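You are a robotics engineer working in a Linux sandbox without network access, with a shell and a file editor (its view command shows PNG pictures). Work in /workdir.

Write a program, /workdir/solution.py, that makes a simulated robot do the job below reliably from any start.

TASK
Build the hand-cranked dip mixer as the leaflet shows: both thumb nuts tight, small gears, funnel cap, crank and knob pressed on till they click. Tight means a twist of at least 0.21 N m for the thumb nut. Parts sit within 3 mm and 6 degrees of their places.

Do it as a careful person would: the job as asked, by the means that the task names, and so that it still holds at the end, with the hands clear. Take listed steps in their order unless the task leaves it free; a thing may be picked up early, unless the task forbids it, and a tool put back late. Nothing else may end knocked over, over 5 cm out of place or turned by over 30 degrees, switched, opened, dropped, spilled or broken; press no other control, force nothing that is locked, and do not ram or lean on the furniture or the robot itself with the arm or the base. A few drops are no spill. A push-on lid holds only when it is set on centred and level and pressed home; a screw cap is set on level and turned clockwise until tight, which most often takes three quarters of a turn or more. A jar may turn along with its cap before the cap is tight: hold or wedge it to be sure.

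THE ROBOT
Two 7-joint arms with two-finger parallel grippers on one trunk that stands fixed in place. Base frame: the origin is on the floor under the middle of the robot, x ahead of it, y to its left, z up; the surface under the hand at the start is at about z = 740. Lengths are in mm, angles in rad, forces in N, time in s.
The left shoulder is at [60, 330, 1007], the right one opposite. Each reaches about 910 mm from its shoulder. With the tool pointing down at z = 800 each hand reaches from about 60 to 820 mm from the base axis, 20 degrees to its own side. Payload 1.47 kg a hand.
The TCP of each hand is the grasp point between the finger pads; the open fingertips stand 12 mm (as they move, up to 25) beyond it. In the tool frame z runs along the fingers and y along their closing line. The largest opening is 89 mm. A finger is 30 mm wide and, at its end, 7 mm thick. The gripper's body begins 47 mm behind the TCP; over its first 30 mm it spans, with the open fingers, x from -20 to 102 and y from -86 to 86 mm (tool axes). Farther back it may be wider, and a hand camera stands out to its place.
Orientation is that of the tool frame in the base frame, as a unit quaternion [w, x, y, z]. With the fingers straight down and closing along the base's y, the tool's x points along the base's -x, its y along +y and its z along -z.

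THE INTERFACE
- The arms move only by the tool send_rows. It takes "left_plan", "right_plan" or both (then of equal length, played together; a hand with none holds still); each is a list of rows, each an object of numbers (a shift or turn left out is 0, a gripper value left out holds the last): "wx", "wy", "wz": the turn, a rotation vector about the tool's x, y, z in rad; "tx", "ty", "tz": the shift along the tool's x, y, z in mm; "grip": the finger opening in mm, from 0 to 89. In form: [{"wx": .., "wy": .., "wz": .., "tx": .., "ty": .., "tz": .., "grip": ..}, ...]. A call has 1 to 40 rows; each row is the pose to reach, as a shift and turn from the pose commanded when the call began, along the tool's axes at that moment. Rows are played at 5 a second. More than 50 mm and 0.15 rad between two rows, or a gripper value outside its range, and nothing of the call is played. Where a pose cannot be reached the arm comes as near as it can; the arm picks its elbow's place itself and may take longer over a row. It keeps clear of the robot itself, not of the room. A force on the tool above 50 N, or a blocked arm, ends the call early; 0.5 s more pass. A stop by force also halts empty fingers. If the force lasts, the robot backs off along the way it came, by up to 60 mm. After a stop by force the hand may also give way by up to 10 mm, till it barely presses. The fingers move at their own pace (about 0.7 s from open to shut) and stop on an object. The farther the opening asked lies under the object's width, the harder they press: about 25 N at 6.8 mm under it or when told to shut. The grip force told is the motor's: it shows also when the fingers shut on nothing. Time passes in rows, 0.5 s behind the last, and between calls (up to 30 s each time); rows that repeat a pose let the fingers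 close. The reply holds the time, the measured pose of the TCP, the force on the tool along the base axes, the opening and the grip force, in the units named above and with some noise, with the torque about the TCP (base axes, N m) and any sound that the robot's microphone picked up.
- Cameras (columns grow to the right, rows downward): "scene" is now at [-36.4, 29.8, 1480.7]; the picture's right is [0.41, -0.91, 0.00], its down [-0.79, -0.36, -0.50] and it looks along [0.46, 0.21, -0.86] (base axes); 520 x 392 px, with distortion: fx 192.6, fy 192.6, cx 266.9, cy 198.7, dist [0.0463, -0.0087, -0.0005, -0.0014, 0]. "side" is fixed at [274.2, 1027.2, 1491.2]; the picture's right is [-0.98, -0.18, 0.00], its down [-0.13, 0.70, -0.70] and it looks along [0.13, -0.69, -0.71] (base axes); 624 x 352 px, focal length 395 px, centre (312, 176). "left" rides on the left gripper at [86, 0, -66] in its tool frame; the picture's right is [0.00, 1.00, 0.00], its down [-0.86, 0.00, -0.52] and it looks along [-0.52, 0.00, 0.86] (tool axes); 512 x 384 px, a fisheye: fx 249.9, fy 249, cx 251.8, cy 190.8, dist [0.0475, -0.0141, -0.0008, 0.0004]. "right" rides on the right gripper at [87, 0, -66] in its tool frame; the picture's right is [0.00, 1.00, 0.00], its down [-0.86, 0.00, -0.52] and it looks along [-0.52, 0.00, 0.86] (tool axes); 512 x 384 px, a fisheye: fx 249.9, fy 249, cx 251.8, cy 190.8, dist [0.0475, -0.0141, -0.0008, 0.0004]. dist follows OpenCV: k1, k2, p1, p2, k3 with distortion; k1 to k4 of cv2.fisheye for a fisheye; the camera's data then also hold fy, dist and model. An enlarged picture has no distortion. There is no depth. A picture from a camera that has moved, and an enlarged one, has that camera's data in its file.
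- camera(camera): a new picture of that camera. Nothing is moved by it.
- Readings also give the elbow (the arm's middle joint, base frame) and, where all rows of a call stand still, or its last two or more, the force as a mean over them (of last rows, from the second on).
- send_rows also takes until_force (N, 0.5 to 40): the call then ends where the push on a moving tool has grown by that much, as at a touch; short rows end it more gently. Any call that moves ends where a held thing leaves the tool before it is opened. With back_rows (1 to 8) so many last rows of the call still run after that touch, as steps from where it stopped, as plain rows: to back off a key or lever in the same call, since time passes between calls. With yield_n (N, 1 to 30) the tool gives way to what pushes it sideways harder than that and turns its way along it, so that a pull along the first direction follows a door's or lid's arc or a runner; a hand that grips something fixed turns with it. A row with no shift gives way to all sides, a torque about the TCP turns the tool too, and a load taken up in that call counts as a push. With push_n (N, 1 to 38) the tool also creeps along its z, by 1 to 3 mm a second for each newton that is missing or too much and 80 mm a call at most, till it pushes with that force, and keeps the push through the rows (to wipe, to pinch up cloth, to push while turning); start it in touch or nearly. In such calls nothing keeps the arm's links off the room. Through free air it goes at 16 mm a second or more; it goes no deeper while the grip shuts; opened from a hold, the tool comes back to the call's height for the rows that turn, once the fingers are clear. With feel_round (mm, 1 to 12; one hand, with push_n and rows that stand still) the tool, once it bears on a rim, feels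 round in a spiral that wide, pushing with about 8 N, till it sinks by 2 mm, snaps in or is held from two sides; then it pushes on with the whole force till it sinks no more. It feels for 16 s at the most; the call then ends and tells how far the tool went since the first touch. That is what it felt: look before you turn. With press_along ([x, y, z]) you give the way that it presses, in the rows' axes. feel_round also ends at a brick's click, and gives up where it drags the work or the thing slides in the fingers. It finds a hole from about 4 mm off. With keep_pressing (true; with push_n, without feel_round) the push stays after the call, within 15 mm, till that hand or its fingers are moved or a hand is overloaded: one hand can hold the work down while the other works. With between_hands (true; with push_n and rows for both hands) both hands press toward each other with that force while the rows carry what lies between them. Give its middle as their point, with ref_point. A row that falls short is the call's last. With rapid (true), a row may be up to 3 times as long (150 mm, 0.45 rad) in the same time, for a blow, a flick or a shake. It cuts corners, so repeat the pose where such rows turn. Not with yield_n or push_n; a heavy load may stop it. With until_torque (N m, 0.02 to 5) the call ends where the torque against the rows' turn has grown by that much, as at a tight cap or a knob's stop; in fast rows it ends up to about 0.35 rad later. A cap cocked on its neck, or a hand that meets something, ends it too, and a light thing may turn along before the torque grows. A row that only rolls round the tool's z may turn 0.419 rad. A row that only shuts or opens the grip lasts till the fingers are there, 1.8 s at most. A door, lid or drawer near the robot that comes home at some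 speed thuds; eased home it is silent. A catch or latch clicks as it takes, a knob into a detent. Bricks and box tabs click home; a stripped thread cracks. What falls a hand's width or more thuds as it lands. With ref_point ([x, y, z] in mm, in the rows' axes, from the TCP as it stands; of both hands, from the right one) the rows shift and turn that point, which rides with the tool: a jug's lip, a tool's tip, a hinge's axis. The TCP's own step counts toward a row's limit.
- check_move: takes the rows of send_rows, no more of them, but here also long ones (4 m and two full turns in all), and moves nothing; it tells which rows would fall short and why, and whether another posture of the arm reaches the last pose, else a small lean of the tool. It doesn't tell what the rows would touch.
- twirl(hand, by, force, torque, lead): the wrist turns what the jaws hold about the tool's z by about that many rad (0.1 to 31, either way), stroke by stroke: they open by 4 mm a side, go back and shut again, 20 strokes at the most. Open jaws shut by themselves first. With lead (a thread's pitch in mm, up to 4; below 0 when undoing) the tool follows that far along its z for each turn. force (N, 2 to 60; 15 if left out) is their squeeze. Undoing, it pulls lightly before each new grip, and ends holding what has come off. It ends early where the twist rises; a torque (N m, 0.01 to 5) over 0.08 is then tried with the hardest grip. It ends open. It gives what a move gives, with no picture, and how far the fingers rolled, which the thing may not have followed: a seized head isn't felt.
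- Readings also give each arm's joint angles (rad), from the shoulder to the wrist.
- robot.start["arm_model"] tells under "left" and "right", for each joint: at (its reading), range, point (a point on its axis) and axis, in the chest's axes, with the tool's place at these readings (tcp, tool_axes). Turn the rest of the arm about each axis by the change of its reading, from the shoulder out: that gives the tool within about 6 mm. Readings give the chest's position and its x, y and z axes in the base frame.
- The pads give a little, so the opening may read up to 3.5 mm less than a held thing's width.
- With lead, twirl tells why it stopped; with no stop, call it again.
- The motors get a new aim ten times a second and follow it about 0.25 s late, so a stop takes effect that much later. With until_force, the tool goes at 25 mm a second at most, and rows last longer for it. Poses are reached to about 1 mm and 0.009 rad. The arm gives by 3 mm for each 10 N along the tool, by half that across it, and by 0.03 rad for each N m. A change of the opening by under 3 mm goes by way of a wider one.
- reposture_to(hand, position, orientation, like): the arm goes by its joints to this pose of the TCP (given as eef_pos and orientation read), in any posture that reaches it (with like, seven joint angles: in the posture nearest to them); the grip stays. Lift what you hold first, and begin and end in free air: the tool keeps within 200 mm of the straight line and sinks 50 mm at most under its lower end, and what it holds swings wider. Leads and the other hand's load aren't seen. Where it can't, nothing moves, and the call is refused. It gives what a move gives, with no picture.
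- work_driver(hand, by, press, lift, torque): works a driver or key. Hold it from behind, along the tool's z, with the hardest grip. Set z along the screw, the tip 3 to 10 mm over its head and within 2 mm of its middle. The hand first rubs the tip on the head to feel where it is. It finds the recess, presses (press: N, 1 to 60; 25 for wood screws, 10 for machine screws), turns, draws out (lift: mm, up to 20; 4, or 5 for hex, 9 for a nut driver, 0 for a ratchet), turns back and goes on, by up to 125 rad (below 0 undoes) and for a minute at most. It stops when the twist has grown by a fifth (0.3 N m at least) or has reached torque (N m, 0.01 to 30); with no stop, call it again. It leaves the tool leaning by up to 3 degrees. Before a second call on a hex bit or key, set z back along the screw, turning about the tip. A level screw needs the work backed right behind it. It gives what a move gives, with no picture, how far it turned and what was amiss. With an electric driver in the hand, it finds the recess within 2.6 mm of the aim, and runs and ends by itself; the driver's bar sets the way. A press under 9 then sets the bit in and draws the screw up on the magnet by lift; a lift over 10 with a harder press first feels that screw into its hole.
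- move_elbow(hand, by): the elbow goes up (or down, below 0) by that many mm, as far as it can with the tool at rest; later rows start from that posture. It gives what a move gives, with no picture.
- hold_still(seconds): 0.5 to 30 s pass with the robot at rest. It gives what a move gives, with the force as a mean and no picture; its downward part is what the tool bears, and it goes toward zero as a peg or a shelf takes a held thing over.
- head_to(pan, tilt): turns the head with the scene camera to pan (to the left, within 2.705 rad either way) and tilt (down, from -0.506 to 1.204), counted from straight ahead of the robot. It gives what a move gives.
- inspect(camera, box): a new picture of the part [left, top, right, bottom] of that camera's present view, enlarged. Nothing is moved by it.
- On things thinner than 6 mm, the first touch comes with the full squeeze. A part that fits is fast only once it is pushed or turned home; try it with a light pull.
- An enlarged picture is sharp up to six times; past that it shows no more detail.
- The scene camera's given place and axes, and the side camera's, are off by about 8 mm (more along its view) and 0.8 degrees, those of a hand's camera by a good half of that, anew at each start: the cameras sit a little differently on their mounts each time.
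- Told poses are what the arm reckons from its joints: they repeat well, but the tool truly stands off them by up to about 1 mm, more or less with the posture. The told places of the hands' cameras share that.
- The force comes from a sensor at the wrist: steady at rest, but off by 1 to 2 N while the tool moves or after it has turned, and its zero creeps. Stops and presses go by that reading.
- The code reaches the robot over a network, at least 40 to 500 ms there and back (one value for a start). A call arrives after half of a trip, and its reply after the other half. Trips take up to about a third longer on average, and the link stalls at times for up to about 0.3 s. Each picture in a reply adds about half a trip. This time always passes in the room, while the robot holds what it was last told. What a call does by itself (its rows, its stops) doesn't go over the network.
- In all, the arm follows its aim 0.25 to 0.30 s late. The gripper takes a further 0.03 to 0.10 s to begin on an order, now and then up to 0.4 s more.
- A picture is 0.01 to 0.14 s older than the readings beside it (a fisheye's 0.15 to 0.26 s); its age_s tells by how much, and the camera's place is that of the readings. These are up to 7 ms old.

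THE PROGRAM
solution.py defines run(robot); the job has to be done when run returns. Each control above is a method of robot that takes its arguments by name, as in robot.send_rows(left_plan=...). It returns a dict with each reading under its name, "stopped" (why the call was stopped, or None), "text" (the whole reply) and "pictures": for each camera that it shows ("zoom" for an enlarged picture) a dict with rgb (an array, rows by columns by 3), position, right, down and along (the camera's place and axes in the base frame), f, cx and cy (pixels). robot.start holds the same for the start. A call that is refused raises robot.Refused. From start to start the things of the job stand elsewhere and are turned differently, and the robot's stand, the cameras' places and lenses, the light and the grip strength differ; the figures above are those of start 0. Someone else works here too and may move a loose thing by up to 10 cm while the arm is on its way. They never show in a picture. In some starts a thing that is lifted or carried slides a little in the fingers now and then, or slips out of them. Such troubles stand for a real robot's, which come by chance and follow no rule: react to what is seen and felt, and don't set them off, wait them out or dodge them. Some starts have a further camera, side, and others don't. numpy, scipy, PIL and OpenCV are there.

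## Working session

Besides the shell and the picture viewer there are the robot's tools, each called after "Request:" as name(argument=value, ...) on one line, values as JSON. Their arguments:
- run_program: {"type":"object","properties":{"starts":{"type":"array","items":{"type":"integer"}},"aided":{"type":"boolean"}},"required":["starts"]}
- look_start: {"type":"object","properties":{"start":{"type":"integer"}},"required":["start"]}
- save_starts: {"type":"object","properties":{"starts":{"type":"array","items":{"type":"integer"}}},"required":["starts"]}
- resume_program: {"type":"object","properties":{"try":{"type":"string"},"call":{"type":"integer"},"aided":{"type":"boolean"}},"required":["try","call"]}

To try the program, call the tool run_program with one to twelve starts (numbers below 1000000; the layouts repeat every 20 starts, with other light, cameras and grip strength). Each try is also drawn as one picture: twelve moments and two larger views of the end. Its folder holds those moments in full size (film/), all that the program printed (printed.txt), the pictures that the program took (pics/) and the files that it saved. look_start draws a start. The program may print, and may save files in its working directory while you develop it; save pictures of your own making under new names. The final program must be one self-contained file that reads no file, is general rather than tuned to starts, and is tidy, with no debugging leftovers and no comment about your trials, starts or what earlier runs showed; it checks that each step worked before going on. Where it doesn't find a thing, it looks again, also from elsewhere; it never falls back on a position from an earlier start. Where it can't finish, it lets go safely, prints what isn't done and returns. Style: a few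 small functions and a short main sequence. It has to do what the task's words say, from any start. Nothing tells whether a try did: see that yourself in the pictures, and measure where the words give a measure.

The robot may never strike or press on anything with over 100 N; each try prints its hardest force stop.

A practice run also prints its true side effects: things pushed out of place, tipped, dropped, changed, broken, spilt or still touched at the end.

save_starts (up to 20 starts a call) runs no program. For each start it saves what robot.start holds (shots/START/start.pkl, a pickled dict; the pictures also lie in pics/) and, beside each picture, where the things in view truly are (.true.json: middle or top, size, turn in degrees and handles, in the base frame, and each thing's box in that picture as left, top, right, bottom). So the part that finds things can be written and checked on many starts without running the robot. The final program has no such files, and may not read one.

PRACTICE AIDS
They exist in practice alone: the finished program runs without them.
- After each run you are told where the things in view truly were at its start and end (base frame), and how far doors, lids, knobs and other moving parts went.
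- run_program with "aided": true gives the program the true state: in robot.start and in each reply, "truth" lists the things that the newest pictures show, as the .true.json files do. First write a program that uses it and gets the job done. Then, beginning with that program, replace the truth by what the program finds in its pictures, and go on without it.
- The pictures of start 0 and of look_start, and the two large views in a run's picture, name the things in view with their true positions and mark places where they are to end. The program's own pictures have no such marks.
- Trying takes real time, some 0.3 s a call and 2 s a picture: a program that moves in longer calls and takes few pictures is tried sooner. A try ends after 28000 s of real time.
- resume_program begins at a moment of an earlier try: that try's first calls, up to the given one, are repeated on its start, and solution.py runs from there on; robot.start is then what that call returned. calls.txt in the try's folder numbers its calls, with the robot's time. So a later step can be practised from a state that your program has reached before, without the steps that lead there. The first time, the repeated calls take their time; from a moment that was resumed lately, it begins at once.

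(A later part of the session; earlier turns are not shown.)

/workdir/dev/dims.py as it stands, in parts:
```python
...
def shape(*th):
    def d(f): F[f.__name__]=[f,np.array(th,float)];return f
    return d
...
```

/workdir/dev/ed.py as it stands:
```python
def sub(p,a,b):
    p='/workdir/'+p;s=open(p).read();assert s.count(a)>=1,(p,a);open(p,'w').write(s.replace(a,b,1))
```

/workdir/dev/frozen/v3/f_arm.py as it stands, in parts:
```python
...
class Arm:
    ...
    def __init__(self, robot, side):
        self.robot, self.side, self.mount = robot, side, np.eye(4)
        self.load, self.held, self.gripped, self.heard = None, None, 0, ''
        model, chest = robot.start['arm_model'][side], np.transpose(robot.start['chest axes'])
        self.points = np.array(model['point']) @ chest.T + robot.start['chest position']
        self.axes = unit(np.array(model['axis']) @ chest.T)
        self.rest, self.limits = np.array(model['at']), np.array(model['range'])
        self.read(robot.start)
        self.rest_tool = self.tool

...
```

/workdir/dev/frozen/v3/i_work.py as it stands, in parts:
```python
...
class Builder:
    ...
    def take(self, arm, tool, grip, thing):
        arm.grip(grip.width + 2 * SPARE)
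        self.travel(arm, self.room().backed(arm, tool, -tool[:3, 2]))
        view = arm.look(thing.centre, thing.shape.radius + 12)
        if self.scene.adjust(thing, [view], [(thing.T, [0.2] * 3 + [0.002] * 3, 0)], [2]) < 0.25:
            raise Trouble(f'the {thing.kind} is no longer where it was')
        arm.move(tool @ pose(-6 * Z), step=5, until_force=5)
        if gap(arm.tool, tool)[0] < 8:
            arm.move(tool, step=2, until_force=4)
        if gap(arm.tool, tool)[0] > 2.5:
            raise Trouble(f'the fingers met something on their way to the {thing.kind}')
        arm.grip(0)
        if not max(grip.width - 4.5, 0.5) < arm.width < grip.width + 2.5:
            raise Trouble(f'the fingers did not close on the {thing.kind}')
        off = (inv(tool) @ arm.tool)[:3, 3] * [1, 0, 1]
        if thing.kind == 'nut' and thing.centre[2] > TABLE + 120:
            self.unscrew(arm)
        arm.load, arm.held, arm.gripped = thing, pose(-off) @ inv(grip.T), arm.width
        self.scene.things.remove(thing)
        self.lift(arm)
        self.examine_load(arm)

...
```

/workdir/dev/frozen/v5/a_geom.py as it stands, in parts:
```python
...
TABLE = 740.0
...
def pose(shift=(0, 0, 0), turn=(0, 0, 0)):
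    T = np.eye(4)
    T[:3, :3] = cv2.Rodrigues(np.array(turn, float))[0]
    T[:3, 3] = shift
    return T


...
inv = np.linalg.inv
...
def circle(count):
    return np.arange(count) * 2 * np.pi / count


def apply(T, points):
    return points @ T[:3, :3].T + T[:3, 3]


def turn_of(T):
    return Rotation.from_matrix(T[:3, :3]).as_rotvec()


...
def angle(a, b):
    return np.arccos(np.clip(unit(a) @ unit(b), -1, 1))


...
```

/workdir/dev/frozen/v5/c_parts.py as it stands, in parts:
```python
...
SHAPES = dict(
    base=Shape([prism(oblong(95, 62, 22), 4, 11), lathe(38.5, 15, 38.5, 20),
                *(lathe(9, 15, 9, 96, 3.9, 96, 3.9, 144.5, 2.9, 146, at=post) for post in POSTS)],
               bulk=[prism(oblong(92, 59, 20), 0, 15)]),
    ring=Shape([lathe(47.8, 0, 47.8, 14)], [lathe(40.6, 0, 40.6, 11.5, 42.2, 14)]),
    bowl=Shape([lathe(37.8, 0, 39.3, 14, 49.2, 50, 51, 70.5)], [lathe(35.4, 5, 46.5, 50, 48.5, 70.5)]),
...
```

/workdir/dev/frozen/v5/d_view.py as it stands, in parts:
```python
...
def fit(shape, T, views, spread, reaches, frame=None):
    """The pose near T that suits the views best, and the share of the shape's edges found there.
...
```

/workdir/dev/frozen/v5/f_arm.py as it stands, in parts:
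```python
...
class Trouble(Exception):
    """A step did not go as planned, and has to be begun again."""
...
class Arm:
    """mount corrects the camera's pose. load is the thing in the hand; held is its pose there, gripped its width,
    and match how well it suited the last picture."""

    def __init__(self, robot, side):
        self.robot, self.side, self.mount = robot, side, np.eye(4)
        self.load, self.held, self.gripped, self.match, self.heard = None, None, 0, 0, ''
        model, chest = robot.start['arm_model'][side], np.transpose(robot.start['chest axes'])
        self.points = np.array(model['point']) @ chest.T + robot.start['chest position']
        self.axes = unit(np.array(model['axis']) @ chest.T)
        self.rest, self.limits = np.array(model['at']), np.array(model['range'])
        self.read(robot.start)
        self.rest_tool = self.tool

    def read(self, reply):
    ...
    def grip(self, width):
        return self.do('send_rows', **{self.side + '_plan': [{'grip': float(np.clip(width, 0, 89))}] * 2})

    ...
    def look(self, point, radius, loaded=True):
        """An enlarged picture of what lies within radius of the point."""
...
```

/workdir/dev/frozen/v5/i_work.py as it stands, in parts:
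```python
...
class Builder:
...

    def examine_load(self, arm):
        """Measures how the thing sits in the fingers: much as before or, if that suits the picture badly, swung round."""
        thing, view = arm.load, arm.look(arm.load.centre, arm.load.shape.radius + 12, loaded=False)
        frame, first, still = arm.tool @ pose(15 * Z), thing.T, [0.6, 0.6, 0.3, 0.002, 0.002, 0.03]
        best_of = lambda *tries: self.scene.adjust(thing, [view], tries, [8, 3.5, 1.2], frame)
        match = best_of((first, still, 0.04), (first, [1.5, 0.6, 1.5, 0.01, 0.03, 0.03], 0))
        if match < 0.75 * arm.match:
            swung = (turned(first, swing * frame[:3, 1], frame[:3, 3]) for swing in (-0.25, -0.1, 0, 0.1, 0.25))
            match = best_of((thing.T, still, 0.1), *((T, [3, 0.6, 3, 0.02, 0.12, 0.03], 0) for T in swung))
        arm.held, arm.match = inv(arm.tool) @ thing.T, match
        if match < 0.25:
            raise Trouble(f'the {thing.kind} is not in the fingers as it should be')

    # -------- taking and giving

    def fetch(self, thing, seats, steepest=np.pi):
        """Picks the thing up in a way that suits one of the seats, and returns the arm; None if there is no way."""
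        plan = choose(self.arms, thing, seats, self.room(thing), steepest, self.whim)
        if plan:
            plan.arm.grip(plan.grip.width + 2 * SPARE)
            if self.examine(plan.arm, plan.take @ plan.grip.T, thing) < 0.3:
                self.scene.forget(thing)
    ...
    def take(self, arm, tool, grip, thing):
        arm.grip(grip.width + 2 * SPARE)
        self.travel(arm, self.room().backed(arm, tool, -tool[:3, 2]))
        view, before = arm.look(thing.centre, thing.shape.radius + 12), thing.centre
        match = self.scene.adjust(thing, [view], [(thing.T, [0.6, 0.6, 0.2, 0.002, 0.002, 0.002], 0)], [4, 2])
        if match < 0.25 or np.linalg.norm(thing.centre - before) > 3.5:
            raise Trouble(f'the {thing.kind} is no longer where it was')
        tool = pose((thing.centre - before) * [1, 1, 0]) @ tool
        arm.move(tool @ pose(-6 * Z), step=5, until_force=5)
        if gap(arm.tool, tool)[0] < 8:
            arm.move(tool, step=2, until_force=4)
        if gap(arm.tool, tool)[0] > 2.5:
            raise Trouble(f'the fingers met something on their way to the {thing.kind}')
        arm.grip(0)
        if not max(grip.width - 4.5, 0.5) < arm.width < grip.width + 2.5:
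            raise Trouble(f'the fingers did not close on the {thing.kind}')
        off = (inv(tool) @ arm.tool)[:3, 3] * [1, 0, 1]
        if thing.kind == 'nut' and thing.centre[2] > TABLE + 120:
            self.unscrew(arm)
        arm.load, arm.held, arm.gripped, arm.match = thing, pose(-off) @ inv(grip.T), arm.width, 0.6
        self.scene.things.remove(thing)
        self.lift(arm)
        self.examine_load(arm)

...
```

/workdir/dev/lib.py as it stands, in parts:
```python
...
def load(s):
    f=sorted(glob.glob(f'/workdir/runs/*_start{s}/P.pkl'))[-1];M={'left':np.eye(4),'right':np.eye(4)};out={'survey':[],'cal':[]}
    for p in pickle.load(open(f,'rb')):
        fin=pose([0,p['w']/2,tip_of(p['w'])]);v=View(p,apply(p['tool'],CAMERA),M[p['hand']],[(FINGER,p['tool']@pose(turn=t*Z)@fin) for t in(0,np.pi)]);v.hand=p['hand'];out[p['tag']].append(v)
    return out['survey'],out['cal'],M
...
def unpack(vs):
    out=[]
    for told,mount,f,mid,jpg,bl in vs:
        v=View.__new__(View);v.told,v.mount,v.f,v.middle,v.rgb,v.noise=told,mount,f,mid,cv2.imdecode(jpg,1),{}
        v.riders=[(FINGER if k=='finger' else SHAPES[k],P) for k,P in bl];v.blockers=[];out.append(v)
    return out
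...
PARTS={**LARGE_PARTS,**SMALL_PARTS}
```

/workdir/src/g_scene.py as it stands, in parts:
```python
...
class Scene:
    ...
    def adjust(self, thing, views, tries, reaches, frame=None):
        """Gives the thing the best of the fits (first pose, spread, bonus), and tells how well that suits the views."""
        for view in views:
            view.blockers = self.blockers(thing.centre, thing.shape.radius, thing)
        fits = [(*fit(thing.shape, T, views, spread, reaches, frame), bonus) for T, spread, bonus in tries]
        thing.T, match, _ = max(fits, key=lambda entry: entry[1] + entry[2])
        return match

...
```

View /workdir/dev/o.png

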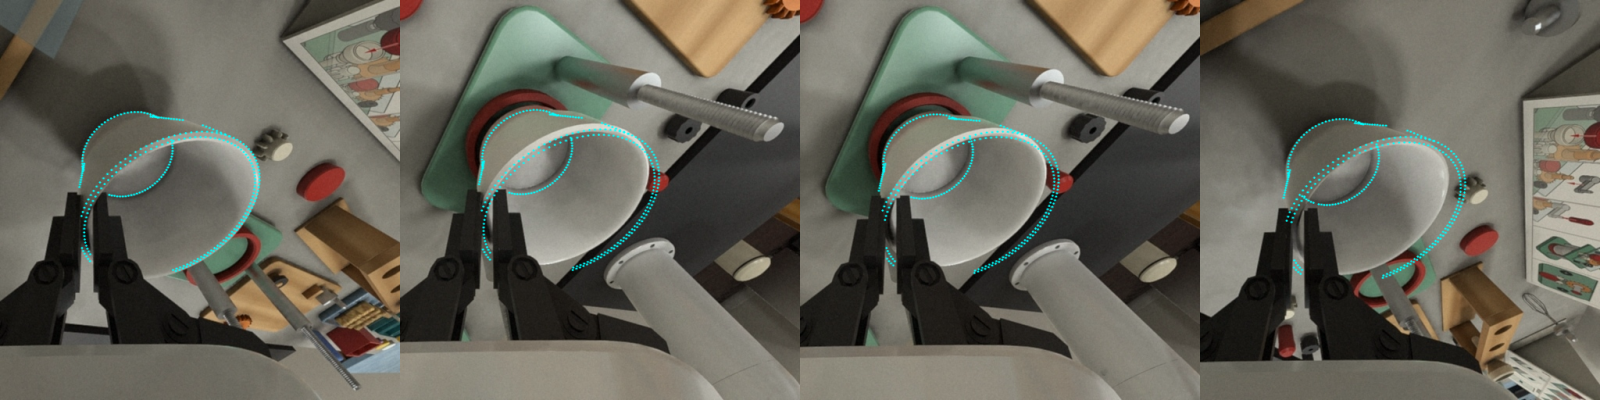

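```bash
cd /workdir; export OMP_NUM_THREADS=1 OPENBLAS_NUM_THREADS=1; cat > dev/t_hand.py <<'E'
exec(open('/workdir/dev/lib.py').read())
import os
out=[]
for run in sys.argv[1:]:
    d=glob.glob(f'/workdir/runs/{run}*')[0]
    for f in sorted(glob.glob(d+'/fit*.pkl'),key=lambda f:int(f.split('fit')[-1][:-4]))[:420]:
        n=int(f.split('fit')[-1][:-4]);k,T,T2,spread,reaches,frame,vs,grp=pickle.load(open(f,'rb'))
        if list(spread)!=[0.6, 0.6, 0.3, 0.002, 0.002, 0.03]: continue
        vs=unpack(vs);S=SHAPES[k];t=time.time();res=[]
        def go(T0,sp):
            Tn,m=fit(S,T0,vs,sp,[8,3.5,1.2],frame);D=inv(frame)@Tn@inv(T)@frame;res.append((m,np.r_[D[:3,3],np.degrees(turn_of(D))]))
        go(T,spread);go(T,[1.5,.6,1.5,.01,.03,.03])
        for dx,dz,sw in [(-4,0,0),(4,0,0),(0,4,0),(0,8,0),(0,-4,0),(-4,5,0),(4,5,0),(0,2,-.25),(0,2,-.1),(0,2,.1),(0,2,.25)]:
            go(frame@pose((dx,0,dz),sw*Y)@inv(frame)@T,[3,.6,3,.03,.1,.03])
        out.append((run,n,k,res))
    pickle.dump(out,open(f'/tmp/hand_{sys.argv[1]}.pkl','wb'))
E
time (timeout 560 python3 dev/t_hand.py 019_start80 019_start83 019_start89 019_start94 017_start72 & timeout 560 python3 dev/t_hand.py 019_start84 019_start86 019_start91 019_start96 019_start87; wait)
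cat > /tmp/h.py <<'E'
import pickle,glob,numpy as np
np.set_printoptions(precision=1,suppress=True,linewidth=200)
N=0
for f in glob.glob('/tmp/hand_*.pkl'):
    for run,n,k,res in pickle.load(open(f,'rb')):
        N+=1;b=max(range(2,len(res)),key=lambda i:res[i][0]);ref=max(res[0][0],res[1][0])
        if res[b][0]>res[0][0]+.025: print(run[-2:],n,k,'%.2f %.2f %.2f'%(res[0][0],res[1][0],res[b][0]),b,res[1][1],res[b][1])
print(N)
E
python3 /tmp/h.py
```

```text
80 52 nut 0.72 0.75 0.76 4 [-0.2  0.   0.1  0.  -0.4 -0.1] [-0.4  0.   0.4  0.2 -0.7 -0. ]
80 54 nut 0.68 0.70 0.73 10 [-0.4  0.1 -0.1  0.  -0.3  0. ] [-0.5  0.1  0.1  0.1 -0.7  0.1]
80 83 bowl 0.42 0.58 0.60 7 [ 0.3 -0.6  5.4  1.1  0.8 -0.2] [-0.3 -0.5  5.6  1.1  0.9 -0.7]
80 87 bowl 0.41 0.47 0.57 7 [ 0.4  0.1  1.4  0.9  0.9 -0.3] [-2.2  1.   7.7  1.9  1.1 -0.7]
80 91 bowl 0.42 0.43 0.58 7 [ 0.3  0.2 -0.2  0.3  1.1 -0.2] [-2.7  0.8  6.4  1.   1.5 -0.6]
80 93 bowl 0.30 0.37 0.60 8 [ 0.1 -0.1  2.   1.7  0.5 -0.6] [-0.5  1.4  8.9  3.1  0.2  2.1]
80 95 bowl 0.32 0.40 0.56 11 [-0.9  0.   1.9  1.7 -0.   0.5] [-2.3  2.4  7.   3.8  0.3  1.5]
83 79 whisk 0.51 0.60 0.63 3 [ 0.7  0.1 -1.1  1.   0.9  0.1] [ 1.   0.2 -1.5  1.1  0.8  0.1]
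83 92 whisk 0.52 0.58 0.60 3 [ 0.6  0.5 -0.7 -0.1 -1.  -0. ] [ 1.1  0.5 -1.3 -0.1 -1.1  0.3]
83 109 small_gear 0.18 0.54 0.57 8 [ 1.3  0.2  3.  -0.1  1.1  0. ] [ 0.7  0.2  3.7 -0.4  0.6  0.1]
83 160 washer 0.52 0.59 0.61 6 [ 0.3 -0.1 -0.6  0.2 -0.5  0. ] [ 0.6 -0.  -0.9  0.7 -0.3 -0. ]
83 186 sleeve 0.60 0.64 0.66 3 [ 0.7  0.3 -0.4 -0.1 -0.4 -0. ] [ 1.   0.3 -0.7 -0.3 -0.7  0.2]
83 214 sleeve 0.53 0.58 0.59 12 [ 0.7  0.3 -0.7 -0.1 -0.2 -0.5] [ 0.9  0.3 -0.9 -0.4 -0.1 -0.3]
83 232 cover 0.31 0.70 0.71 12 [ 0.  -0.1  6.8  0.1 -1.6 -0.3] [-0.2 -0.1  6.9  0.  -1.6 -0.3]
83 244 nut 0.68 0.72 0.75 10 [-0.1  0.  -0.1 -0.1 -0.4  0.4] [-0.3 -0.   0.1 -0.2 -0.9  0.3]
83 248 nut 0.72 0.73 0.74 10 [ 0.1  0.1  0.3 -0.1 -0.2  0.1] [-0.   0.1  0.4 -0.5 -0.4 -0. ]
83 261 nut 0.66 0.70 0.70 3 [-0.3  0.2  0.7 -0.1 -0.1  0.2] [-0.2  0.1  0.7 -0.3 -0.1  0.1]
83 265 nut 0.69 0.74 0.74 10 [-0.3 -0.1  0.7 -0.1  0.  -0.1] [-0.5 -0.1  0.9 -0.2 -0.3 -0.2]
83 276 funnel 0.41 0.54 0.58 6 [ 0.4 -0.1  0.3 -1.1 -0.1 -0.1] [ 0.4 -0.1  0.3 -2.  -0.2 -0. ]
83 293 cap 0.30 0.62 0.62 2 [-0.5 -0.3 -4.5  0.  -0.6 -0. ] [-0.4 -0.3 -4.6  0.  -0.5  0.1]
83 300 crank 0.56 0.59 0.59 6 [ 0.4  0.1 -0.2  0.1  0.5  0.2] [ 0.5  0.1 -0.3  0.3  0.6  0.2]
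83 304 crank 0.56 0.59 0.59 6 [ 0.1 -0.2 -0.5  0.1  0.4  0. ] [ 0.2 -0.2 -0.6  0.2  0.5 -0. ]
83 330 knob 0.54 0.63 0.65 10 [ 0.3  0.2 -0.3  0.5  0.2 -0. ] [ 0.3  0.2 -0.3  0.8  0.2 -0. ]
89 66 whisk 0.52 0.54 0.59 4 [ 0.4  0.  -0.8  0.1  0.9 -0. ] [ 0.7 -0.  -1.1  1.4 -0.9  0. ]
89 70 whisk 0.48 0.52 0.55 2 [ 0.8 -0.1 -1.2  1.1 -0.4  0.1] [ 1.4 -0.1 -1.9 -0.  -1.7  0. ]
89 79 whisk 0.50 0.59 0.63 8 [ 1.2  0.1 -1.4  0.6 -1.5  0.1] [ 1.   0.2 -1.2  0.9  1.3  0.1]
89 92 whisk 0.54 0.63 0.63 10 [ 1.2 -0.  -1.3  0.2 -0.5  0. ] [ 1.5 -0.  -1.6  0.2 -0.6  0. ]
89 105 small_gear 0.55 0.56 0.61 10 [ 0.2 -0.1 -0.5 -0.1 -0.2  0. ] [-0.4 -0.1  0.2 -0.5 -0.9  0. ]
89 118 small_gear 0.54 0.64 0.65 3 [ 0.4 -0.  -0.9 -0.  -0.4 -0.1] [ 0.9 -0.  -1.4  0.1  0.2  0. ]
89 122 small_gear 0.67 0.72 0.72 8 [-0.3 -0.3  0.1  0.   0.7 -0.1] [-0.3 -0.3  0.1  0.3  1.3 -0.3]
89 131 washer 0.58 0.67 0.68 6 [ 0.2  0.2 -0.2 -0.1  1.  -0. ] [ 0.7  0.2 -0.7 -0.1  1.5 -0. ]
89 155 sleeve 0.61 0.66 0.67 6 [ 0.6  0.3 -0.4 -0.  -0.3 -0. ] [ 0.7  0.3 -0.5 -0.  -0.5 -0. ]
89 202 sleeve 0.50 0.58 0.60 9 [ 0.5 -0.3 -0.7  0.  -0.7  0. ] [ 0.8 -0.3 -0.9  0.1 -1.4 -0. ]
89 206 sleeve 0.59 0.61 0.62 10 [ 0.5 -0.   0.1  0.  -0.2  0. ] [ 0.5  0.   0.   0.1 -0.4  0. ]
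89 249 nut 0.58 0.64 0.66 12 [ 0.6  0.2 -0.7  0.   0.6 -0.2] [ 0.9  0.2 -1.   0.1  0.9 -0.1]
89 251 nut 0.70 0.73 0.77 10 [-1.  -0.1  1.  -0.  -0.2 -0. ] [-1.6 -0.1  1.6 -0.  -0.5 -0.1]
89 259 nut 0.60 0.74 0.77 9 [-0.2  0.3  0.3  0.  -1.2  0. ] [-0.4  0.3  0.5  0.1 -1.6  0. ]
89 276 nut 0.60 0.71 0.78 10 [ 0.2  0.1  0.3  0.3  0.8 -0.3] [ 0.1  0.2  0.4  1.1  0.6 -0.1]
89 280 nut 0.61 0.64 0.70 2 [-0.1  0.2 -0.3  0.2 -0.2 -0. ] [-0.2  0.3 -0.1  1.  -0.4  0.2]
89 342 cap 0.64 0.75 0.75 11 [-0.2  0.2  0.1 -0.1 -0.7 -0. ] [-0.3  0.2  0.2 -0.3 -0.8 -0. ]
89 366 crank 0.49 0.56 0.56 3 [ 0.8 -0.1 -1.4 -0.   0.6  0.5] [ 1.3 -0.1 -1.8 -0.3  0.9  0.5]
89 396 knob 0.53 0.55 0.56 6 [ 0.2 -0.1  0.1 -0.3  0.1 -0. ] [ 0.3 -0.1  0.  -0.5  0.  -0. ]
89 400 knob 0.51 0.52 0.54 4 [-0.3 -0.1  0.1 -0.2  0.5  0. ] [-0.6 -0.1  0.3 -0.4  0.9 -0. ]
94 75 whisk 0.51 0.61 0.62 8 [ 0.9  0.1 -1.5 -0.1  1.6 -0.1] [ 1.1  0.1 -1.9 -0.1  1.8  0.1]
94 88 whisk 0.55 0.62 0.63 6 [ 0.6  0.3 -1.   0.6 -0.4  0. ] [ 1.1  0.4 -1.7  0.6 -0.6  0. ]
94 101 small_gear 0.54 0.56 0.60 6 [ 0.3  0.3 -0.8 -0.1 -0.4  0. ] [ 1.   0.2 -1.6  0.1  0.4 -0. ]
94 105 small_gear 0.60 0.66 0.65 4 [ 1.4  0.2  1.7  0.  -0.1  0. ] [ 0.6  0.1  2.6 -0.1 -1.1  0. ]
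94 114 small_gear 0.61 0.64 0.65 8 [ 0.9  0.2 -0.4 -0.1  0.  -0.2] [ 1.1  0.1 -0.7 -0.6  0.2 -0.1]
94 118 small_gear 0.59 0.62 0.63 3 [ 0.2  0.1 -0.6 -0.1  0.3 -0.4] [ 0.8  0.  -1.3 -1.   1.5 -0.3]
94 127 washer 0.58 0.64 0.65 8 [-0.2  0.2 -0.1 -0.1  0.9 -0. ] [-0.3  0.2 -0.  -0.4  0.9  0.1]
94 140 drive_gear 0.46 0.51 0.52 7 [ 0.1  0.3 -0.1  0.3  1.  -0. ] [-0.   0.2  0.1  0.4  1.3 -0.2]
94 144 drive_gear 0.21 0.45 0.45 7 [ 0.4  0.1  3.9 -0.2 -1.3 -0. ] [ 0.1  0.1  4.2 -0.3 -1.  -0.1]
94 153 sleeve 0.63 0.70 0.70 8 [ 0.7  0.2 -0.5  0.1 -0.4  0. ] [ 0.8  0.2 -0.6  0.1 -0.5  0.2]
94 183 sleeve 0.61 0.70 0.71 6 [ 0.5  0.1 -0.7 -0.  -0.7  0. ] [ 0.7  0.1 -1.  -0.  -1.   0. ]
94 213 nut 0.57 0.62 0.63 10 [-0.2  0.3 -0.5  0.  -0.5 -0.4] [-0.2  0.3 -0.4  0.2 -1.  -0.4]
94 230 nut 0.64 0.67 0.74 10 [-0.3  0.   0.5  0.1 -0.5 -0.1] [-0.5  0.1  0.9  0.8 -1.5  0.1]
94 234 nut 0.63 0.66 0.68 10 [-0.1  0.1  0.6  0.1 -0.4  0.1] [-0.4  0.2  0.9  0.5 -1.3  0.2]
94 245 funnel 0.56 0.59 0.63 10 [ 0.3  0.3 -0.7  0.4  0.5  1.2] [ 0.4  0.3 -0.8  1.7  0.7  0.2]
94 249 funnel 0.48 0.67 0.67 3 [-0.3  0.1 -0.7 -0.   2.8 -0.1] [-0.2  0.1 -0.8  0.   3.  -0. ]
94 264 cap 0.66 0.70 0.70 2 [-0.  -0.2  0.1  0.1 -0.4  0. ] [-0.1 -0.2  0.2  0.1 -0.5  0.1]
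94 271 crank 0.58 0.64 0.65 3 [ 1.2  0.3 -1.8  0.3  0.3  1. ] [ 1.9  0.3 -2.5  0.6  0.5  0.9]
94 284 knob 0.49 0.61 0.63 6 [ 0.6  0.  -0.6  0.6  0.3 -0. ] [ 0.8  0.  -0.7  0.9  0.2  0. ]
94 288 knob 0.52 0.54 0.55 3 [ 0.4  0.2 -0.4  0.1 -0.1  0. ] [ 0.6  0.3 -0.6  0.1 -0.4  0.2]
72 17 crank 0.59 0.63 0.65 2 [ 1.   0.  -0.5 -0.5  0.6  0.7] [ 1.  -0.  -0.6 -1.   0.7  0.6]
72 57 bowl 0.58 0.61 0.61 5 [ 0.1 -0.4 -0.7  0.5  0.2 -0.1] [ 0.1 -0.4 -0.8  0.5  0.1 -0. ]
72 77 deck 0.60 0.85 0.86 4 [-0.3 -0.1  3.8 -0.4  0.   0.1] [-0.4 -0.1  3.8 -0.3  0.   0.2]
72 90 whisk 0.58 0.59 0.64 6 [ 0.9  0.1 -0.6 -0.1  0.8  0. ] [ 1.7  0.1 -1.5  1.3 -0.2 -0. ]
72 97 whisk 0.56 0.66 0.66 11 [ 0.3 -0.  -0.2  0.6  0.3  0. ] [ 0.3  0.  -0.1  0.6  0.4  0. ]
72 104 whisk 0.51 0.60 0.62 4 [-1.1 -0.1  1.1  0.5 -0.4  0.4] [-1.5 -0.   1.5  0.6 -0.3  0.1]
72 111 whisk 0.57 0.63 0.67 2 [-0.1 -0.   0.3 -0.4 -0.8 -0.5] [-0.1 -0.   0.3 -0.5 -0.9 -0. ]
72 116 whisk 0.62 0.67 0.69 11 [-0.1  0.1  0.   0.3 -0.6  0.5] [-0.1  0.1  0.1  0.4 -0.5  0.1]
72 125 whisk 0.52 0.65 0.66 3 [ 1.1  0.1 -0.8 -1.1 -0.1  0. ] [ 1.5 -0.  -1.3 -1.2 -0.2  0. ]
72 132 whisk 0.54 0.62 0.62 7 [-0.   0.  -0.4  0.6  1.1 -0.1] [-0.4  0.1  0.1  0.7  1.3 -0.1]
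72 144 whisk 0.52 0.58 0.66 11 [ 0.8  0.1  0.2  0.1  0.8 -0. ] [ 1.4  0.1 -0.5  1.6 -0.2  0.1]
72 151 whisk 0.58 0.62 0.62 6 [-0.1  0.1 -0.4  0.4  0.2  0. ] [ 0.1  0.1 -0.7  0.4  0.1  0. ]
72 163 small_gear 0.70 0.75 0.74 10 [ 0.  -0.1 -0.6  0.  -0.6  0. ] [-0.5 -0.1  0.   0.1 -1.5  0. ]
72 170 small_gear 0.55 0.63 0.64 2 [0.8 0.1 1.3 0.  0.2 0. ] [-0.1 -0.   2.4 -0.1 -0.9  0. ]
72 182 small_gear 0.58 0.60 0.62 11 [-0.1  0.1 -0.4  0.   0.8 -0. ] [ 0.3  0.1 -0.8  0.2  1.6 -0. ]
72 201 washer 0.49 0.70 0.72 11 [ 0.2 -0.2  0.2 -0.1  1.7  0. ] [ 0.5 -0.2 -0.2 -0.1  2.3  0. ]
72 239 sleeve 0.58 0.66 0.71 4 [ 0.8 -0.2 -0.4  0.4 -0.1 -0. ] [ 0.8 -0.1 -0.5  0.9 -0.1 -0. ]
72 275 sleeve 0.66 0.70 0.70 9 [ 0.6  0.  -0.6  0.  -0.1  0. ] [ 0.8  0.  -0.7  0.  -0.3  0. ]
72 284 sleeve 0.46 0.65 0.67 3 [ 0.8 -0.2 -1.4  0.1 -0.6  0. ] [ 1.1 -0.2 -1.7  0.3 -0.9 -0.1]
72 343 nut 0.57 0.60 0.69 9 [-0.1 -0.2  0.2  0.3 -0.3 -1. ] [-0.1  0.   0.4  1.6 -1.4 -0.5]
72 350 nut 0.55 0.77 0.80 11 [ 0.7  0.  -1.2 -0.2 -0.4  0.8] [ 0.8 -0.  -1.3 -0.7 -0.4  0.6]
72 366 nut 0.72 0.76 0.77 4 [-0.2 -0.2  0.2  0.1 -0.4 -0.2] [-0.4 -0.2  0.4  0.2 -0.7 -0.2]
72 387 funnel 0.56 0.59 0.62 2 [ 0.8 -0.1  0.2  0.4 -0.4  0. ] [ 0.7 -0.1  0.3  1.2 -0.4  0.1]
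84 66 whisk 0.55 0.60 0.64 3 [ 0.3  0.1 -0.7 -0.4  0.8  0. ] [ 1.4 -0.  -2.1  0.8 -1.1 -0. ]
84 70 whisk 0.55 0.63 0.64 7 [ 0.9 -0.2 -1.   1.3 -1.6  0.1] [ 0.8 -0.1 -0.8  1.4 -1.6  0. ]
84 79 whisk 0.58 0.63 0.64 2 [ 0.8  0.1 -1.4 -0.2 -0.2  0. ] [ 1.   0.  -1.7 -0.2 -0.2 -0. ]
84 92 small_gear 0.69 0.73 0.73 10 [-0.   0.1 -0.3 -0.1 -0.6  0. ] [-0.6  0.1  0.3 -0.2 -1.6  0. ]
84 105 small_gear 0.65 0.71 0.73 2 [-0.3 -0.  -0.5  0.1  1.2  0.1] [-0.1 -0.  -0.8  0.3  2.2  0.1]
84 107 small_gear 0.64 0.72 0.75 8 [ 0.1  0.2  0.  -0.   1.1  0.1] [ 0.5  0.2 -0.4 -0.   2.2  0.3]
84 117 small_gear 0.70 0.70 0.73 10 [-0.3  0.1 -0.2 -0.1 -0.   0. ] [-0.9  0.1  0.4 -0.3 -0.8  0. ]
84 143 washer 0.55 0.63 0.65 2 [-0.7 -0.   0.9 -0.2  0.  -0. ] [-1.1 -0.1  1.3 -0.6 -0.5  0. ]
84 203 sleeve 0.39 0.62 0.65 2 [ 1.1 -0.  -1.5 -0.3 -0.3 -0. ] [ 1.2 -0.  -1.6 -0.6 -0.4  0. ]
84 233 sleeve 0.56 0.61 0.62 6 [ 0.6  0.2 -0.2 -0.2 -0.3  0. ] [ 0.8  0.2 -0.4 -0.4 -0.6  0. ]
84 280 nut 0.52 0.57 0.65 10 [-0.1 -0.   0.1  0.1 -1.2  0.2] [-0.3  0.   0.6  0.5 -2.8  0.2]
84 284 nut 0.56 0.67 0.73 9 [-0.2  0.1  0.   0.1 -1.4  0.2] [-0.4  0.2  0.3  0.3 -2.2  0.3]
84 297 nut 0.63 0.66 0.68 10 [ 0.   0.2 -0.1  0.1 -0.3  0.1] [-0.1  0.2  0.1  0.4 -0.7  0.3]
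84 301 nut 0.66 0.69 0.73 10 [ 0.1 -0.2  0.   0.1 -0.3  0.1] [-0.  -0.1  0.2  0.6 -0.7  0.3]
84 312 funnel 0.36 0.63 0.66 6 [ 1.1  0.  -0.1  0.5 -3.   0.2] [ 1.   0.  -0.   0.8 -3.3  0. ]
84 316 funnel 0.57 0.62 0.63 9 [-0.3  0.1 -0.1  0.5 -0.5  0.3] [-0.4  0.1 -0.   1.4 -0.4  0. ]
84 349 knob 0.51 0.61 0.62 3 [ 0.9  0.2 -0.8  0.   0.5  0. ] [ 1.1  0.2 -1.   0.   0.3  0.1]
86 42 bowl 0.52 0.56 0.56 6 [ 0.5  0.6 -2.4  1.   0.3 -0.5] [ 0.9  0.6 -2.8  1.2  0.2 -0.1]
86 66 whisk 0.46 0.51 0.52 8 [ 0.5  0.3 -0.7 -0.4  0.7  0. ] [-1.7  0.3  2.5 -1.4 -0.2  0.1]
86 83 whisk 0.55 0.54 0.59 9 [ 0.8 -0.1 -0.4 -0.1  2.1  0. ] [ 1.4 -0.  -1.   1.1 -0.5 -0.1]
86 87 whisk 0.53 0.56 0.59 4 [-0.3  0.3  0.1  0.2  0.9  0. ] [ 0.6  0.3 -0.9  0.1 -1.1  0. ]
86 96 small_gear 0.69 0.78 0.76 4 [ 0.1 -0.1 -0.8 -0.  -0.3  0. ] [-0.2 -0.1 -0.5 -0.1 -0.7  0. ]
86 122 washer 0.54 0.65 0.69 2 [-0.  -0.2 -0.6  0.3 -0.8  0.1] [-0.2 -0.1 -0.3  1.  -1.1  0.1]
86 126 washer 0.69 0.70 0.72 8 [ 0.1 -0.   0.1  0.2 -0.   0. ] [0.1 0.  0.1 0.7 0.  0.1]
86 148 sleeve 0.68 0.73 0.73 10 [ 0.5 -0.2 -0.4  0.2 -0.4  0. ] [ 0.5 -0.2 -0.4  0.3 -0.5 -0. ]
86 161 sleeve 0.74 0.78 0.78 8 [ 0.3  0.  -0.3 -0.1 -0.5  0. ] [ 0.4  0.  -0.4 -0.1 -0.5  0. ]
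86 191 nut 0.67 0.73 0.76 9 [-0.5 -0.2  0.4  0.  -0.5  0.2] [-0.7 -0.2  0.7  0.1 -1.2  0.2]
86 214 nut 0.69 0.77 0.79 9 [ 0.4  0.1  0.5  0.1 -0.6 -0.1] [ 0.3  0.1  0.7  0.3 -1.3 -0. ]
86 229 funnel 0.50 0.60 0.60 3 [ 1.6  0.2 -0.2 -0.2 -1.  -0.1] [ 1.7  0.2 -0.3 -0.4 -0.9  0.1]
86 242 cap 0.70 0.74 0.75 9 [-0.3  0.3 -0.2 -0.  -0.7  0. ] [-0.4  0.3 -0.1 -0.  -0.9  0.1]
86 288 crank 0.61 0.64 0.65 10 [-0.4  0.2  0.2 -0.2 -0.9  0.1] [-0.4  0.2  0.3 -0.4 -1.3 -0. ]
86 290 crank 0.62 0.68 0.68 2 [-0.1  0.1  0.3 -0.1 -1.2  0.1] [-0.1  0.1  0.3 -0.2 -1.4  0.1]
86 294 crank 0.64 0.67 0.67 4 [-0.4  0.3 -0.  -0.3 -0.6  0.5] [-0.4  0.2 -0.  -0.6 -0.7  0.3]
86 317 crank 0.57 0.62 0.64 7 [-0.3  0.1  0.8  0.4 -0.8  0.4] [-0.6  0.2  1.1  1.  -1.   1. ]
86 323 crank 0.62 0.66 0.66 5 [ 0.1  0.3 -0.1 -0.1 -1.   0.3] [ 0.1  0.3 -0.1 -0.1 -1.2  0.3]
86 325 crank 0.58 0.65 0.65 7 [ 0.2 -0.2 -0.1  0.1  2.2  0.1] [ 0.1 -0.2 -0.   0.4  2.5  0.2]
86 347 crank 0.57 0.62 0.65 5 [-0.1  0.6 -0.  -0.9 -0.9  0.9] [ 0.   0.5 -0.2 -1.8 -1.2  0.2]
86 349 crank 0.61 0.63 0.64 3 [-0.1 -0.1 -0.3 -0.4 -0.2 -0.2] [ 0.  -0.2 -0.4 -0.9 -0.3 -0.6]
86 394 crank 0.47 0.63 0.67 4 [-0.3  0.4 -0.3 -0.7 -2.6  0.6] [-0.2  0.3 -0.4 -1.6 -3.1 -0. ]
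91 17 crank 0.64 0.69 0.70 3 [ 0.7 -0.3 -1.  -0.   0.3 -0.5] [ 1.  -0.3 -1.3  0.   0.4 -0.9]
91 57 bowl 0.54 0.57 0.56 3 [ 0.7 -0.2 -1.8 -0.6  0.5  0.6] [ 2.  -0.3 -2.1 -0.7  0.2 -0.7]
91 81 whisk 0.58 0.67 0.68 3 [ 1.3 -0.2 -1.2  0.6 -0.2  0. ] [ 1.7 -0.2 -1.7  0.6 -0.3 -0.1]
91 94 whisk 0.52 0.59 0.59 2 [ 1.2 -0.3 -1.3  0.5  0.   0. ] [ 1.4 -0.3 -1.6  0.5 -0.   0.2]
91 98 whisk 0.49 0.51 0.52 7 [ 0.3 -0.1  0.   0.1  0.9 -0. ] [-0.2 -0.1  0.6  0.1  1.1  0. ]
91 107 small_gear 0.53 0.55 0.56 11 [ 0.8 -0.  -0.1 -0.1 -0.6 -0. ] [ 0.8 -0.  -0.1 -0.4 -0.6 -0. ]
91 111 small_gear 0.54 0.57 0.58 11 [ 0.2 -0.1 -0.3 -0.1 -0.5 -0. ] [ 0.2 -0.1 -0.3 -0.5 -0.6 -0. ]
91 120 small_gear 0.58 0.62 0.62 11 [ 0.4 -0.  -0.7 -0.1 -0.2 -0. ] [ 0.6 -0.  -0.9 -0.2  0.1 -0. ]
91 133 washer 0.64 0.66 0.68 11 [ 0.2 -0.1  0.6 -0.2 -0.1 -0. ] [ 0.1 -0.1  0.7 -0.6 -0.1 -0. ]
91 137 washer 0.71 0.72 0.74 10 [-0.2 -0.1  0.3 -0.1 -0.1 -0. ] [-0.5 -0.2  0.7 -0.4 -0.5 -0. ]
91 159 sleeve 0.34 0.68 0.71 6 [ 1.1 -0.  -2.  -0.1 -0.1  0. ] [ 1.5 -0.  -2.4 -0.3 -0.3  0. ]
91 206 sleeve 0.55 0.69 0.70 2 [ 0.9 -0.2 -1.1 -0.1 -0.2  0. ] [ 1.  -0.2 -1.1 -0.2 -0.3  0.1]
91 236 nut 0.73 0.77 0.79 10 [-0.7 -0.1  0.2  0.1 -0.4  0.1] [-0.9 -0.1  0.4  0.2 -0.7  0.2]
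91 253 nut 0.70 0.76 0.79 4 [-0.5 -0.3  0.6  0.2  0.3 -0.2] [-0.7 -0.2  0.8  0.6  0.1 -0.1]
91 268 funnel 0.47 0.54 0.57 2 [ 0.1 -0.2 -0.1  0.6  0.8 -0. ] [ 0.  -0.1 -0.   1.7  0.7  0.1]
91 272 funnel 0.57 0.59 0.60 10 [ 0.3 -0.1 -0.3  0.4  0.2 -0.1] [ 0.3 -0.1 -0.3  1.9  0.2 -0.1]
91 292 crank 0.57 0.62 0.63 6 [ 0.8  0.3 -1.2  0.1  0.3 -0.5] [ 1.2  0.3 -1.5  0.2  0.5 -0.5]
91 305 knob 0.34 0.53 0.56 6 [ 1.5 -0.2 -1.2  0.5  0.8 -0. ] [ 1.8 -0.1 -1.6  0.6  0.6  0. ]
96 66 whisk 0.58 0.69 0.69 4 [ 1.3  0.  -1.6  0.2 -1.   0. ] [ 1.5  0.  -1.9  0.3 -1.1  0. ]
96 79 whisk 0.60 0.65 0.67 11 [ 1.5  0.1 -1.5 -0.3 -0.7 -0. ] [ 1.7  0.1 -1.7 -0.3 -0.8 -0. ]
96 92 small_gear 0.56 0.64 0.65 4 [ 0.4  0.1 -0.7  0.1 -1.3  0. ] [-0.3  0.1  0.1  0.3 -2.4  0. ]
96 163 sleeve 0.61 0.66 0.66 8 [ 0.4  0.  -0.3 -0.1 -0.4  0. ] [ 0.4  0.  -0.3 -0.1 -0.5  0. ]
96 182 sleeve 0.65 0.73 0.76 6 [ 0.5  0.1 -0.9  0.3 -0.1  0. ] [ 0.9  0.2 -1.2  0.6 -0.4  0. ]
96 239 nut 0.65 0.66 0.68 9 [-0.2  0.4  0.5 -0.1  0.1  0.2] [-0.4  0.3  0.8 -0.2 -1.   0.1]
96 243 nut 0.76 0.80 0.82 10 [-0.2 -0.4  0.5  0.  -0.5  0.1] [-0.3 -0.4  0.7  0.1 -1.   0.1]
96 256 nut 0.61 0.70 0.72 10 [-0.5 -0.2  0.9  0.1  0.3 -0.1] [-0.7 -0.1  1.   0.5  0.1  0. ]
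96 271 funnel 0.51 0.58 0.58 11 [ 1.1  0.1 -0.3 -0.2  1.3  0. ] [ 1.   0.1 -0.3  0.8  1.3  0. ]
96 284 cap 0.64 0.68 0.69 10 [-0.1  0.1 -0.2  0.3 -0.3  0. ] [-0.1  0.2 -0.2  0.5 -0.4  0. ]
96 288 cap 0.69 0.73 0.74 10 [-0.   0.1 -0.1  0.3 -0.6  0. ] [-0.1  0.1 -0.   0.5 -0.7 -0. ]
96 295 crank 0.59 0.65 0.65 2 [ 1.1 -0.2 -1.1  0.1  0.1  0.4] [ 1.3 -0.2 -1.3  0.3  0.2  0.4]
96 308 knob 0.59 0.67 0.68 3 [ 1.1  0.3 -0.8 -0.3 -0.1 -0.9] [ 1.4  0.3 -1.1 -1.1 -0.1 -0. ]
87 39 bowl 0.46 0.48 0.50 11 [ 0.6  0.1 -1.5  0.3  1.1  0.4] [-0.5 -1.3  1.6 -0.2  1.5  0.2]
87 41 bowl 0.47 0.49 0.50 7 [ 0.3 -0.  -1.1  0.3  0.8  0.2] [-1.8 -1.5  2.1 -0.   1.4  1.2]
87 90 whisk 0.58 0.60 0.61 2 [-0.2 -0.3  0.9  0.4 -0.1 -0. ] [-0.7 -0.3  1.5  0.4 -0.1  0.2]
87 94 whisk 0.62 0.65 0.66 10 [ 0.2 -0.   0.1 -0.5 -0.3 -0. ] [ 0.   0.   0.4 -0.3 -0.3  0. ]
87 103 whisk 0.55 0.61 0.62 11 [ 1.1 -0.1 -1.6 -0.2 -1.3 -0.1] [ 0.8 -0.2 -1.2 -0.1  0.3 -0. ]
87 116 small_gear 0.61 0.68 0.67 2 [ 0.5 -0.  -0.5 -0.  -0.4  0. ] [ 0.3 -0.  -0.3 -0.1 -0.7  0. ]
87 129 small_gear 0.66 0.65 0.70 6 [-0.1 -0.1 -0.3 -0.1  0.1 -0. ] [ 0.5 -0.1 -0.9 -0.4  0.9 -0. ]
87 133 small_gear 0.53 0.56 0.57 11 [ 0.2 -0.1 -0.7 -0.1 -0.3 -0. ] [ 0.2 -0.1 -0.8 -0.4 -0.2 -0. ]
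87 159 washer 0.54 0.57 0.60 6 [-0.2 -0.3 -0.1  0.3  0.5 -0. ] [ 0.1 -0.3 -0.5  1.   1.  -0. ]
87 163 washer 0.55 0.61 0.64 6 [ 0.2  0.1 -0.   0.3  0.7 -0. ] [ 0.6  0.2 -0.4  0.9  1.1 -0. ]
87 223 sleeve 0.65 0.68 0.69 6 [-0.3  0.  -0.2 -0.  -0.3 -0.1] [-0.2  0.  -0.3 -0.1 -0.4  0. ]
87 266 sleeve 0.50 0.64 0.77 3 [ 1.   0.1 -0.8 -0.3 -0.4 -0. ] [ 1.6  0.  -1.3 -0.9 -1.1  0. ]
87 270 sleeve 0.62 0.71 0.75 9 [ 0.4 -0.2 -0.4 -0.3 -0.6 -0. ] [ 0.6 -0.3 -0.5 -0.5 -1.  -0. ]
87 280 cover 0.59 0.66 0.67 7 [-0.4 -0.6  0.5 -0.2  0.9  0.3] [-0.4 -0.6  0.5 -0.2  0.9  0.3]
87 296 nut 0.66 0.78 0.78 6 [ 0.1 -0.1 -0.8 -0.1 -0.3  0.1] [ 0.2 -0.1 -0.9 -0.4 -0.3  0.1]
87 323 nut 0.61 0.68 0.69 2 [-1.1 -0.4  0.8  0.1 -0.   0.2] [-1.4 -0.3  1.   0.2 -0.4  0.3]
87 327 nut 0.69 0.70 0.71 9 [-0.1  0.1  0.3 -0.  -0.2  0. ] [-0.3  0.2  0.6  0.  -0.7  0. ]
87 357 nut 0.52 0.60 0.74 10 [ 0.4 -0.3 -0.   0.1 -1.4 -0.2] [ 0.3 -0.2  0.6  0.5 -4.1  0.1]
87 361 nut 0.58 0.73 0.77 10 [ 0.1  0.1  0.4  0.1 -2.   0.2] [-0.   0.2  0.6  0.2 -2.7  0.3]
87 389 funnel 0.52 0.57 0.60 10 [ 0.2  0.1 -0.1  0.2 -0.7 -0. ] [-0.   0.1  0.1  1.2 -1.1 -0. ]
87 393 funnel 0.57 0.60 0.62 4 [-0.1  0.1  0.1  0.3 -0.3  0. ] [-0.2  0.1  0.1  1.4 -0.3  0. ]
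87 402 cap 0.65 0.68 0.69 3 [-0.5 -0.3  0.2  0.1 -0.5 -0. ] [-0.5 -0.3  0.2  0.1 -0.5 -0.2]
87 414 crank 0.63 0.65 0.66 10 [ 0.2  0.  -0.5 -0.3  0.2  0.2] [ 0.2  0.  -0.5 -0.6  0.1  0.2]
87 420 crank 0.49 0.54 0.54 6 [ 0.9  0.1 -0.8 -0.   0.5 -0. ] [ 1.1  0.1 -1.  -0.2  0.7 -0. ]
387
real	2m8.749s
user	3m54.692s
sys	0m0.710s
```

```bash
cd /workdir; export OMP_NUM_THREADS=1 OPENBLAS_NUM_THREADS=1; python3 - <<'E'
exec(open('/workdir/dev/ed.py').read())
s=open('/workdir/src/i_work.py').read()
a=s.index('    def examine_load');b=s.index('    # -------- taking and giving')
s=s[:a]+'''    def examine_load(self, arm):
        """Measures how the thing sits in the fingers: much as before or, if that suits the picture far better, slid or swung."""
        thing, view = arm.load, arm.look(arm.load.centre, arm.load.shape.radius + 12, loaded=False)
        frame, free = arm.tool @ pose(15 * Z), [3, 0.8, 3, 0.03, 0.1, 0.03]
        slips = [*(pose((x, 0, z)) for x, z in ((-4, 0), (4, 0), (0, -4), (0, 8), (-4, 5), (4, 5))),
                 *(pose(2 * Z, swing * Y) for swing in (-0.25, -0.1, 0.1, 0.25))]
        tries = [(thing.T, [0.6, 0.6, 0.3, 0.002, 0.002, 0.03], 0.04), (thing.T, [1.5, 0.6, 1.5, 0.01, 0.03, 0.03], 0),
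                 *((frame @ slip @ inv(frame) @ thing.T, free, -0.08) for slip in slips)]
        match = self.scene.adjust(thing, [view], tries, [8, 3.5, 1.2], frame)
        arm.held = inv(arm.tool) @ thing.T
        if match < 0.25:
            raise Trouble(f'the {thing.kind} is not in the fingers as it should be')

'''+s[b:]
open('/workdir/src/i_work.py','w').write(s)
sub('src/i_work.py',"arm.load, arm.held, arm.gripped, arm.match = thing, pose(-off) @ inv(grip.T), arm.width, 0.6","arm.load, arm.held, arm.gripped = thing, pose(-off) @ inv(grip.T), arm.width")
sub('src/f_arm.py',"self.load, self.held, self.gripped, self.match, self.heard = None, None, 0, 0, ''","self.load, self.held, self.gripped, self.heard = None, None, 0, ''")
sub('src/f_arm.py','''load is the thing in the hand; held is its pose there, gripped its width,
    and match how well it suited the last picture."""''','''load is the thing in the hand; held is its pose there and gripped its width."""''')
E
cat > dev/settle.py <<'E'
from scipy.spatial import ConvexHull
HULL={}
def hull(kind):
    if kind not in HULL:
        S=SHAPES[kind];g=np.argwhere(np.unpackbits(S.core,bitorder='little')[:S.size.prod()].reshape(S.size))*.5+S.origin
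        if kind=='whisk': g=g[(g[:,2]>46)|(np.arange(len(g))%12==0)]
        P=np.vstack([S.skin,S.edges[:,:3]]);HULL[kind]=P[ConvexHull(P).vertices],g.mean(0)
    return HULL[kind]
def settle(kind,T,z=TABLE):
    P,c=hull(kind);R=T[:3,:3].copy();rng=np.random.default_rng(0);h=lambda R:-((P-c)@R[2]).min();b=h(R)
    for size in (.06,.03,.01,.003):
        for _ in range(150):
            Rs=[pose(turn=size*np.array([np.cos(a),np.sin(a),0]))[:3,:3]@R for a in circle(12)+rng.random()];hs=[h(r) for r in Rs]
            if min(hs)>=b-1e-4: break
            b=min(hs);R=Rs[int(np.argmin(hs))]
    N=np.eye(4);N[:3,:3]=R;N[:3,3]=np.r_[apply(T,c)[:2],z+b]-R@c;return N
E
cat > /tmp/v.py <<'E'
exec(open('/workdir/dev/lib.py').read());exec(open('/workdir/dev/settle.py').read())
out={}
for k in PARTS:
    C=collections.Counter();ex={}
    for i in range(60):
        T=np.eye(4);T[:3,:3]=Rotation.random(random_state=i).as_matrix();T=settle(k,T);u=T[2,:3]
        key=(round(np.degrees(angle(u,Z))/6)*6,)+(() if SHAPES[k].round or abs(u[2])>.995 else (round(np.degrees(np.arctan2(u[1],u[0]))/30)*30,));C[key]+=1;ex[key]=T
    print(k,sorted(C.items()));out[k]=[(key,C[key],ex[key]) for key in sorted(C)]
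pickle.dump(out,open('/workdir/dev/rest.pkl','wb'))
E
python3 /tmp/v.py
```

```text
deck [((0,), 28), ((84, -90), 1), ((84, 90), 2), ((90, 90), 1), ((96, -90), 1), ((96, 90), 1), ((126, -90), 2), ((156, 90), 24)]
cover [((0,), 29), ((84, -90), 1), ((84, 90), 2), ((90, 90), 1), ((96, -90), 1), ((96, 90), 1), ((180,), 25)]
bowl [((0,), 18), ((78,), 35), ((180,), 7)]
ring [((0,), 26), ((90,), 9), ((180,), 25)]
drive_gear [((0,), 23), ((120,), 37)]
funnel [((0,), 1), ((72,), 53), ((180,), 6)]
whisk [((84,), 46), ((126,), 14)]
knob [((0,), 7), ((90,), 47), ((138,), 2), ((180,), 4)]
cap [((0,), 23), ((90,), 12), ((180,), 25)]
washer [((0,), 25), ((90,), 12), ((180,), 23)]
sleeve [((0,), 9), ((90,), 46), ((180,), 5)]
nut [((0,), 23), ((90,), 22), ((180,), 15)]
crank [((12, -180), 7), ((12, 180), 8), ((48, -90), 1), ((48, 120), 1), ((60, -90), 1), ((60, 90), 1), ((90, -90), 13), ((90, 90), 11), ((96, -90), 1), ((96, 90), 1), ((102, -90), 2), ((102, 90), 2), ((132, 90), 2), ((138, -90), 1), ((144, -60), 1), ((150, -60), 1), ((156, 60), 1), ((162, -30), 2), ((162, 30), 3)]
small_gear [((0,), 21), ((90,), 3), ((120,), 31), ((180,), 5)]
```

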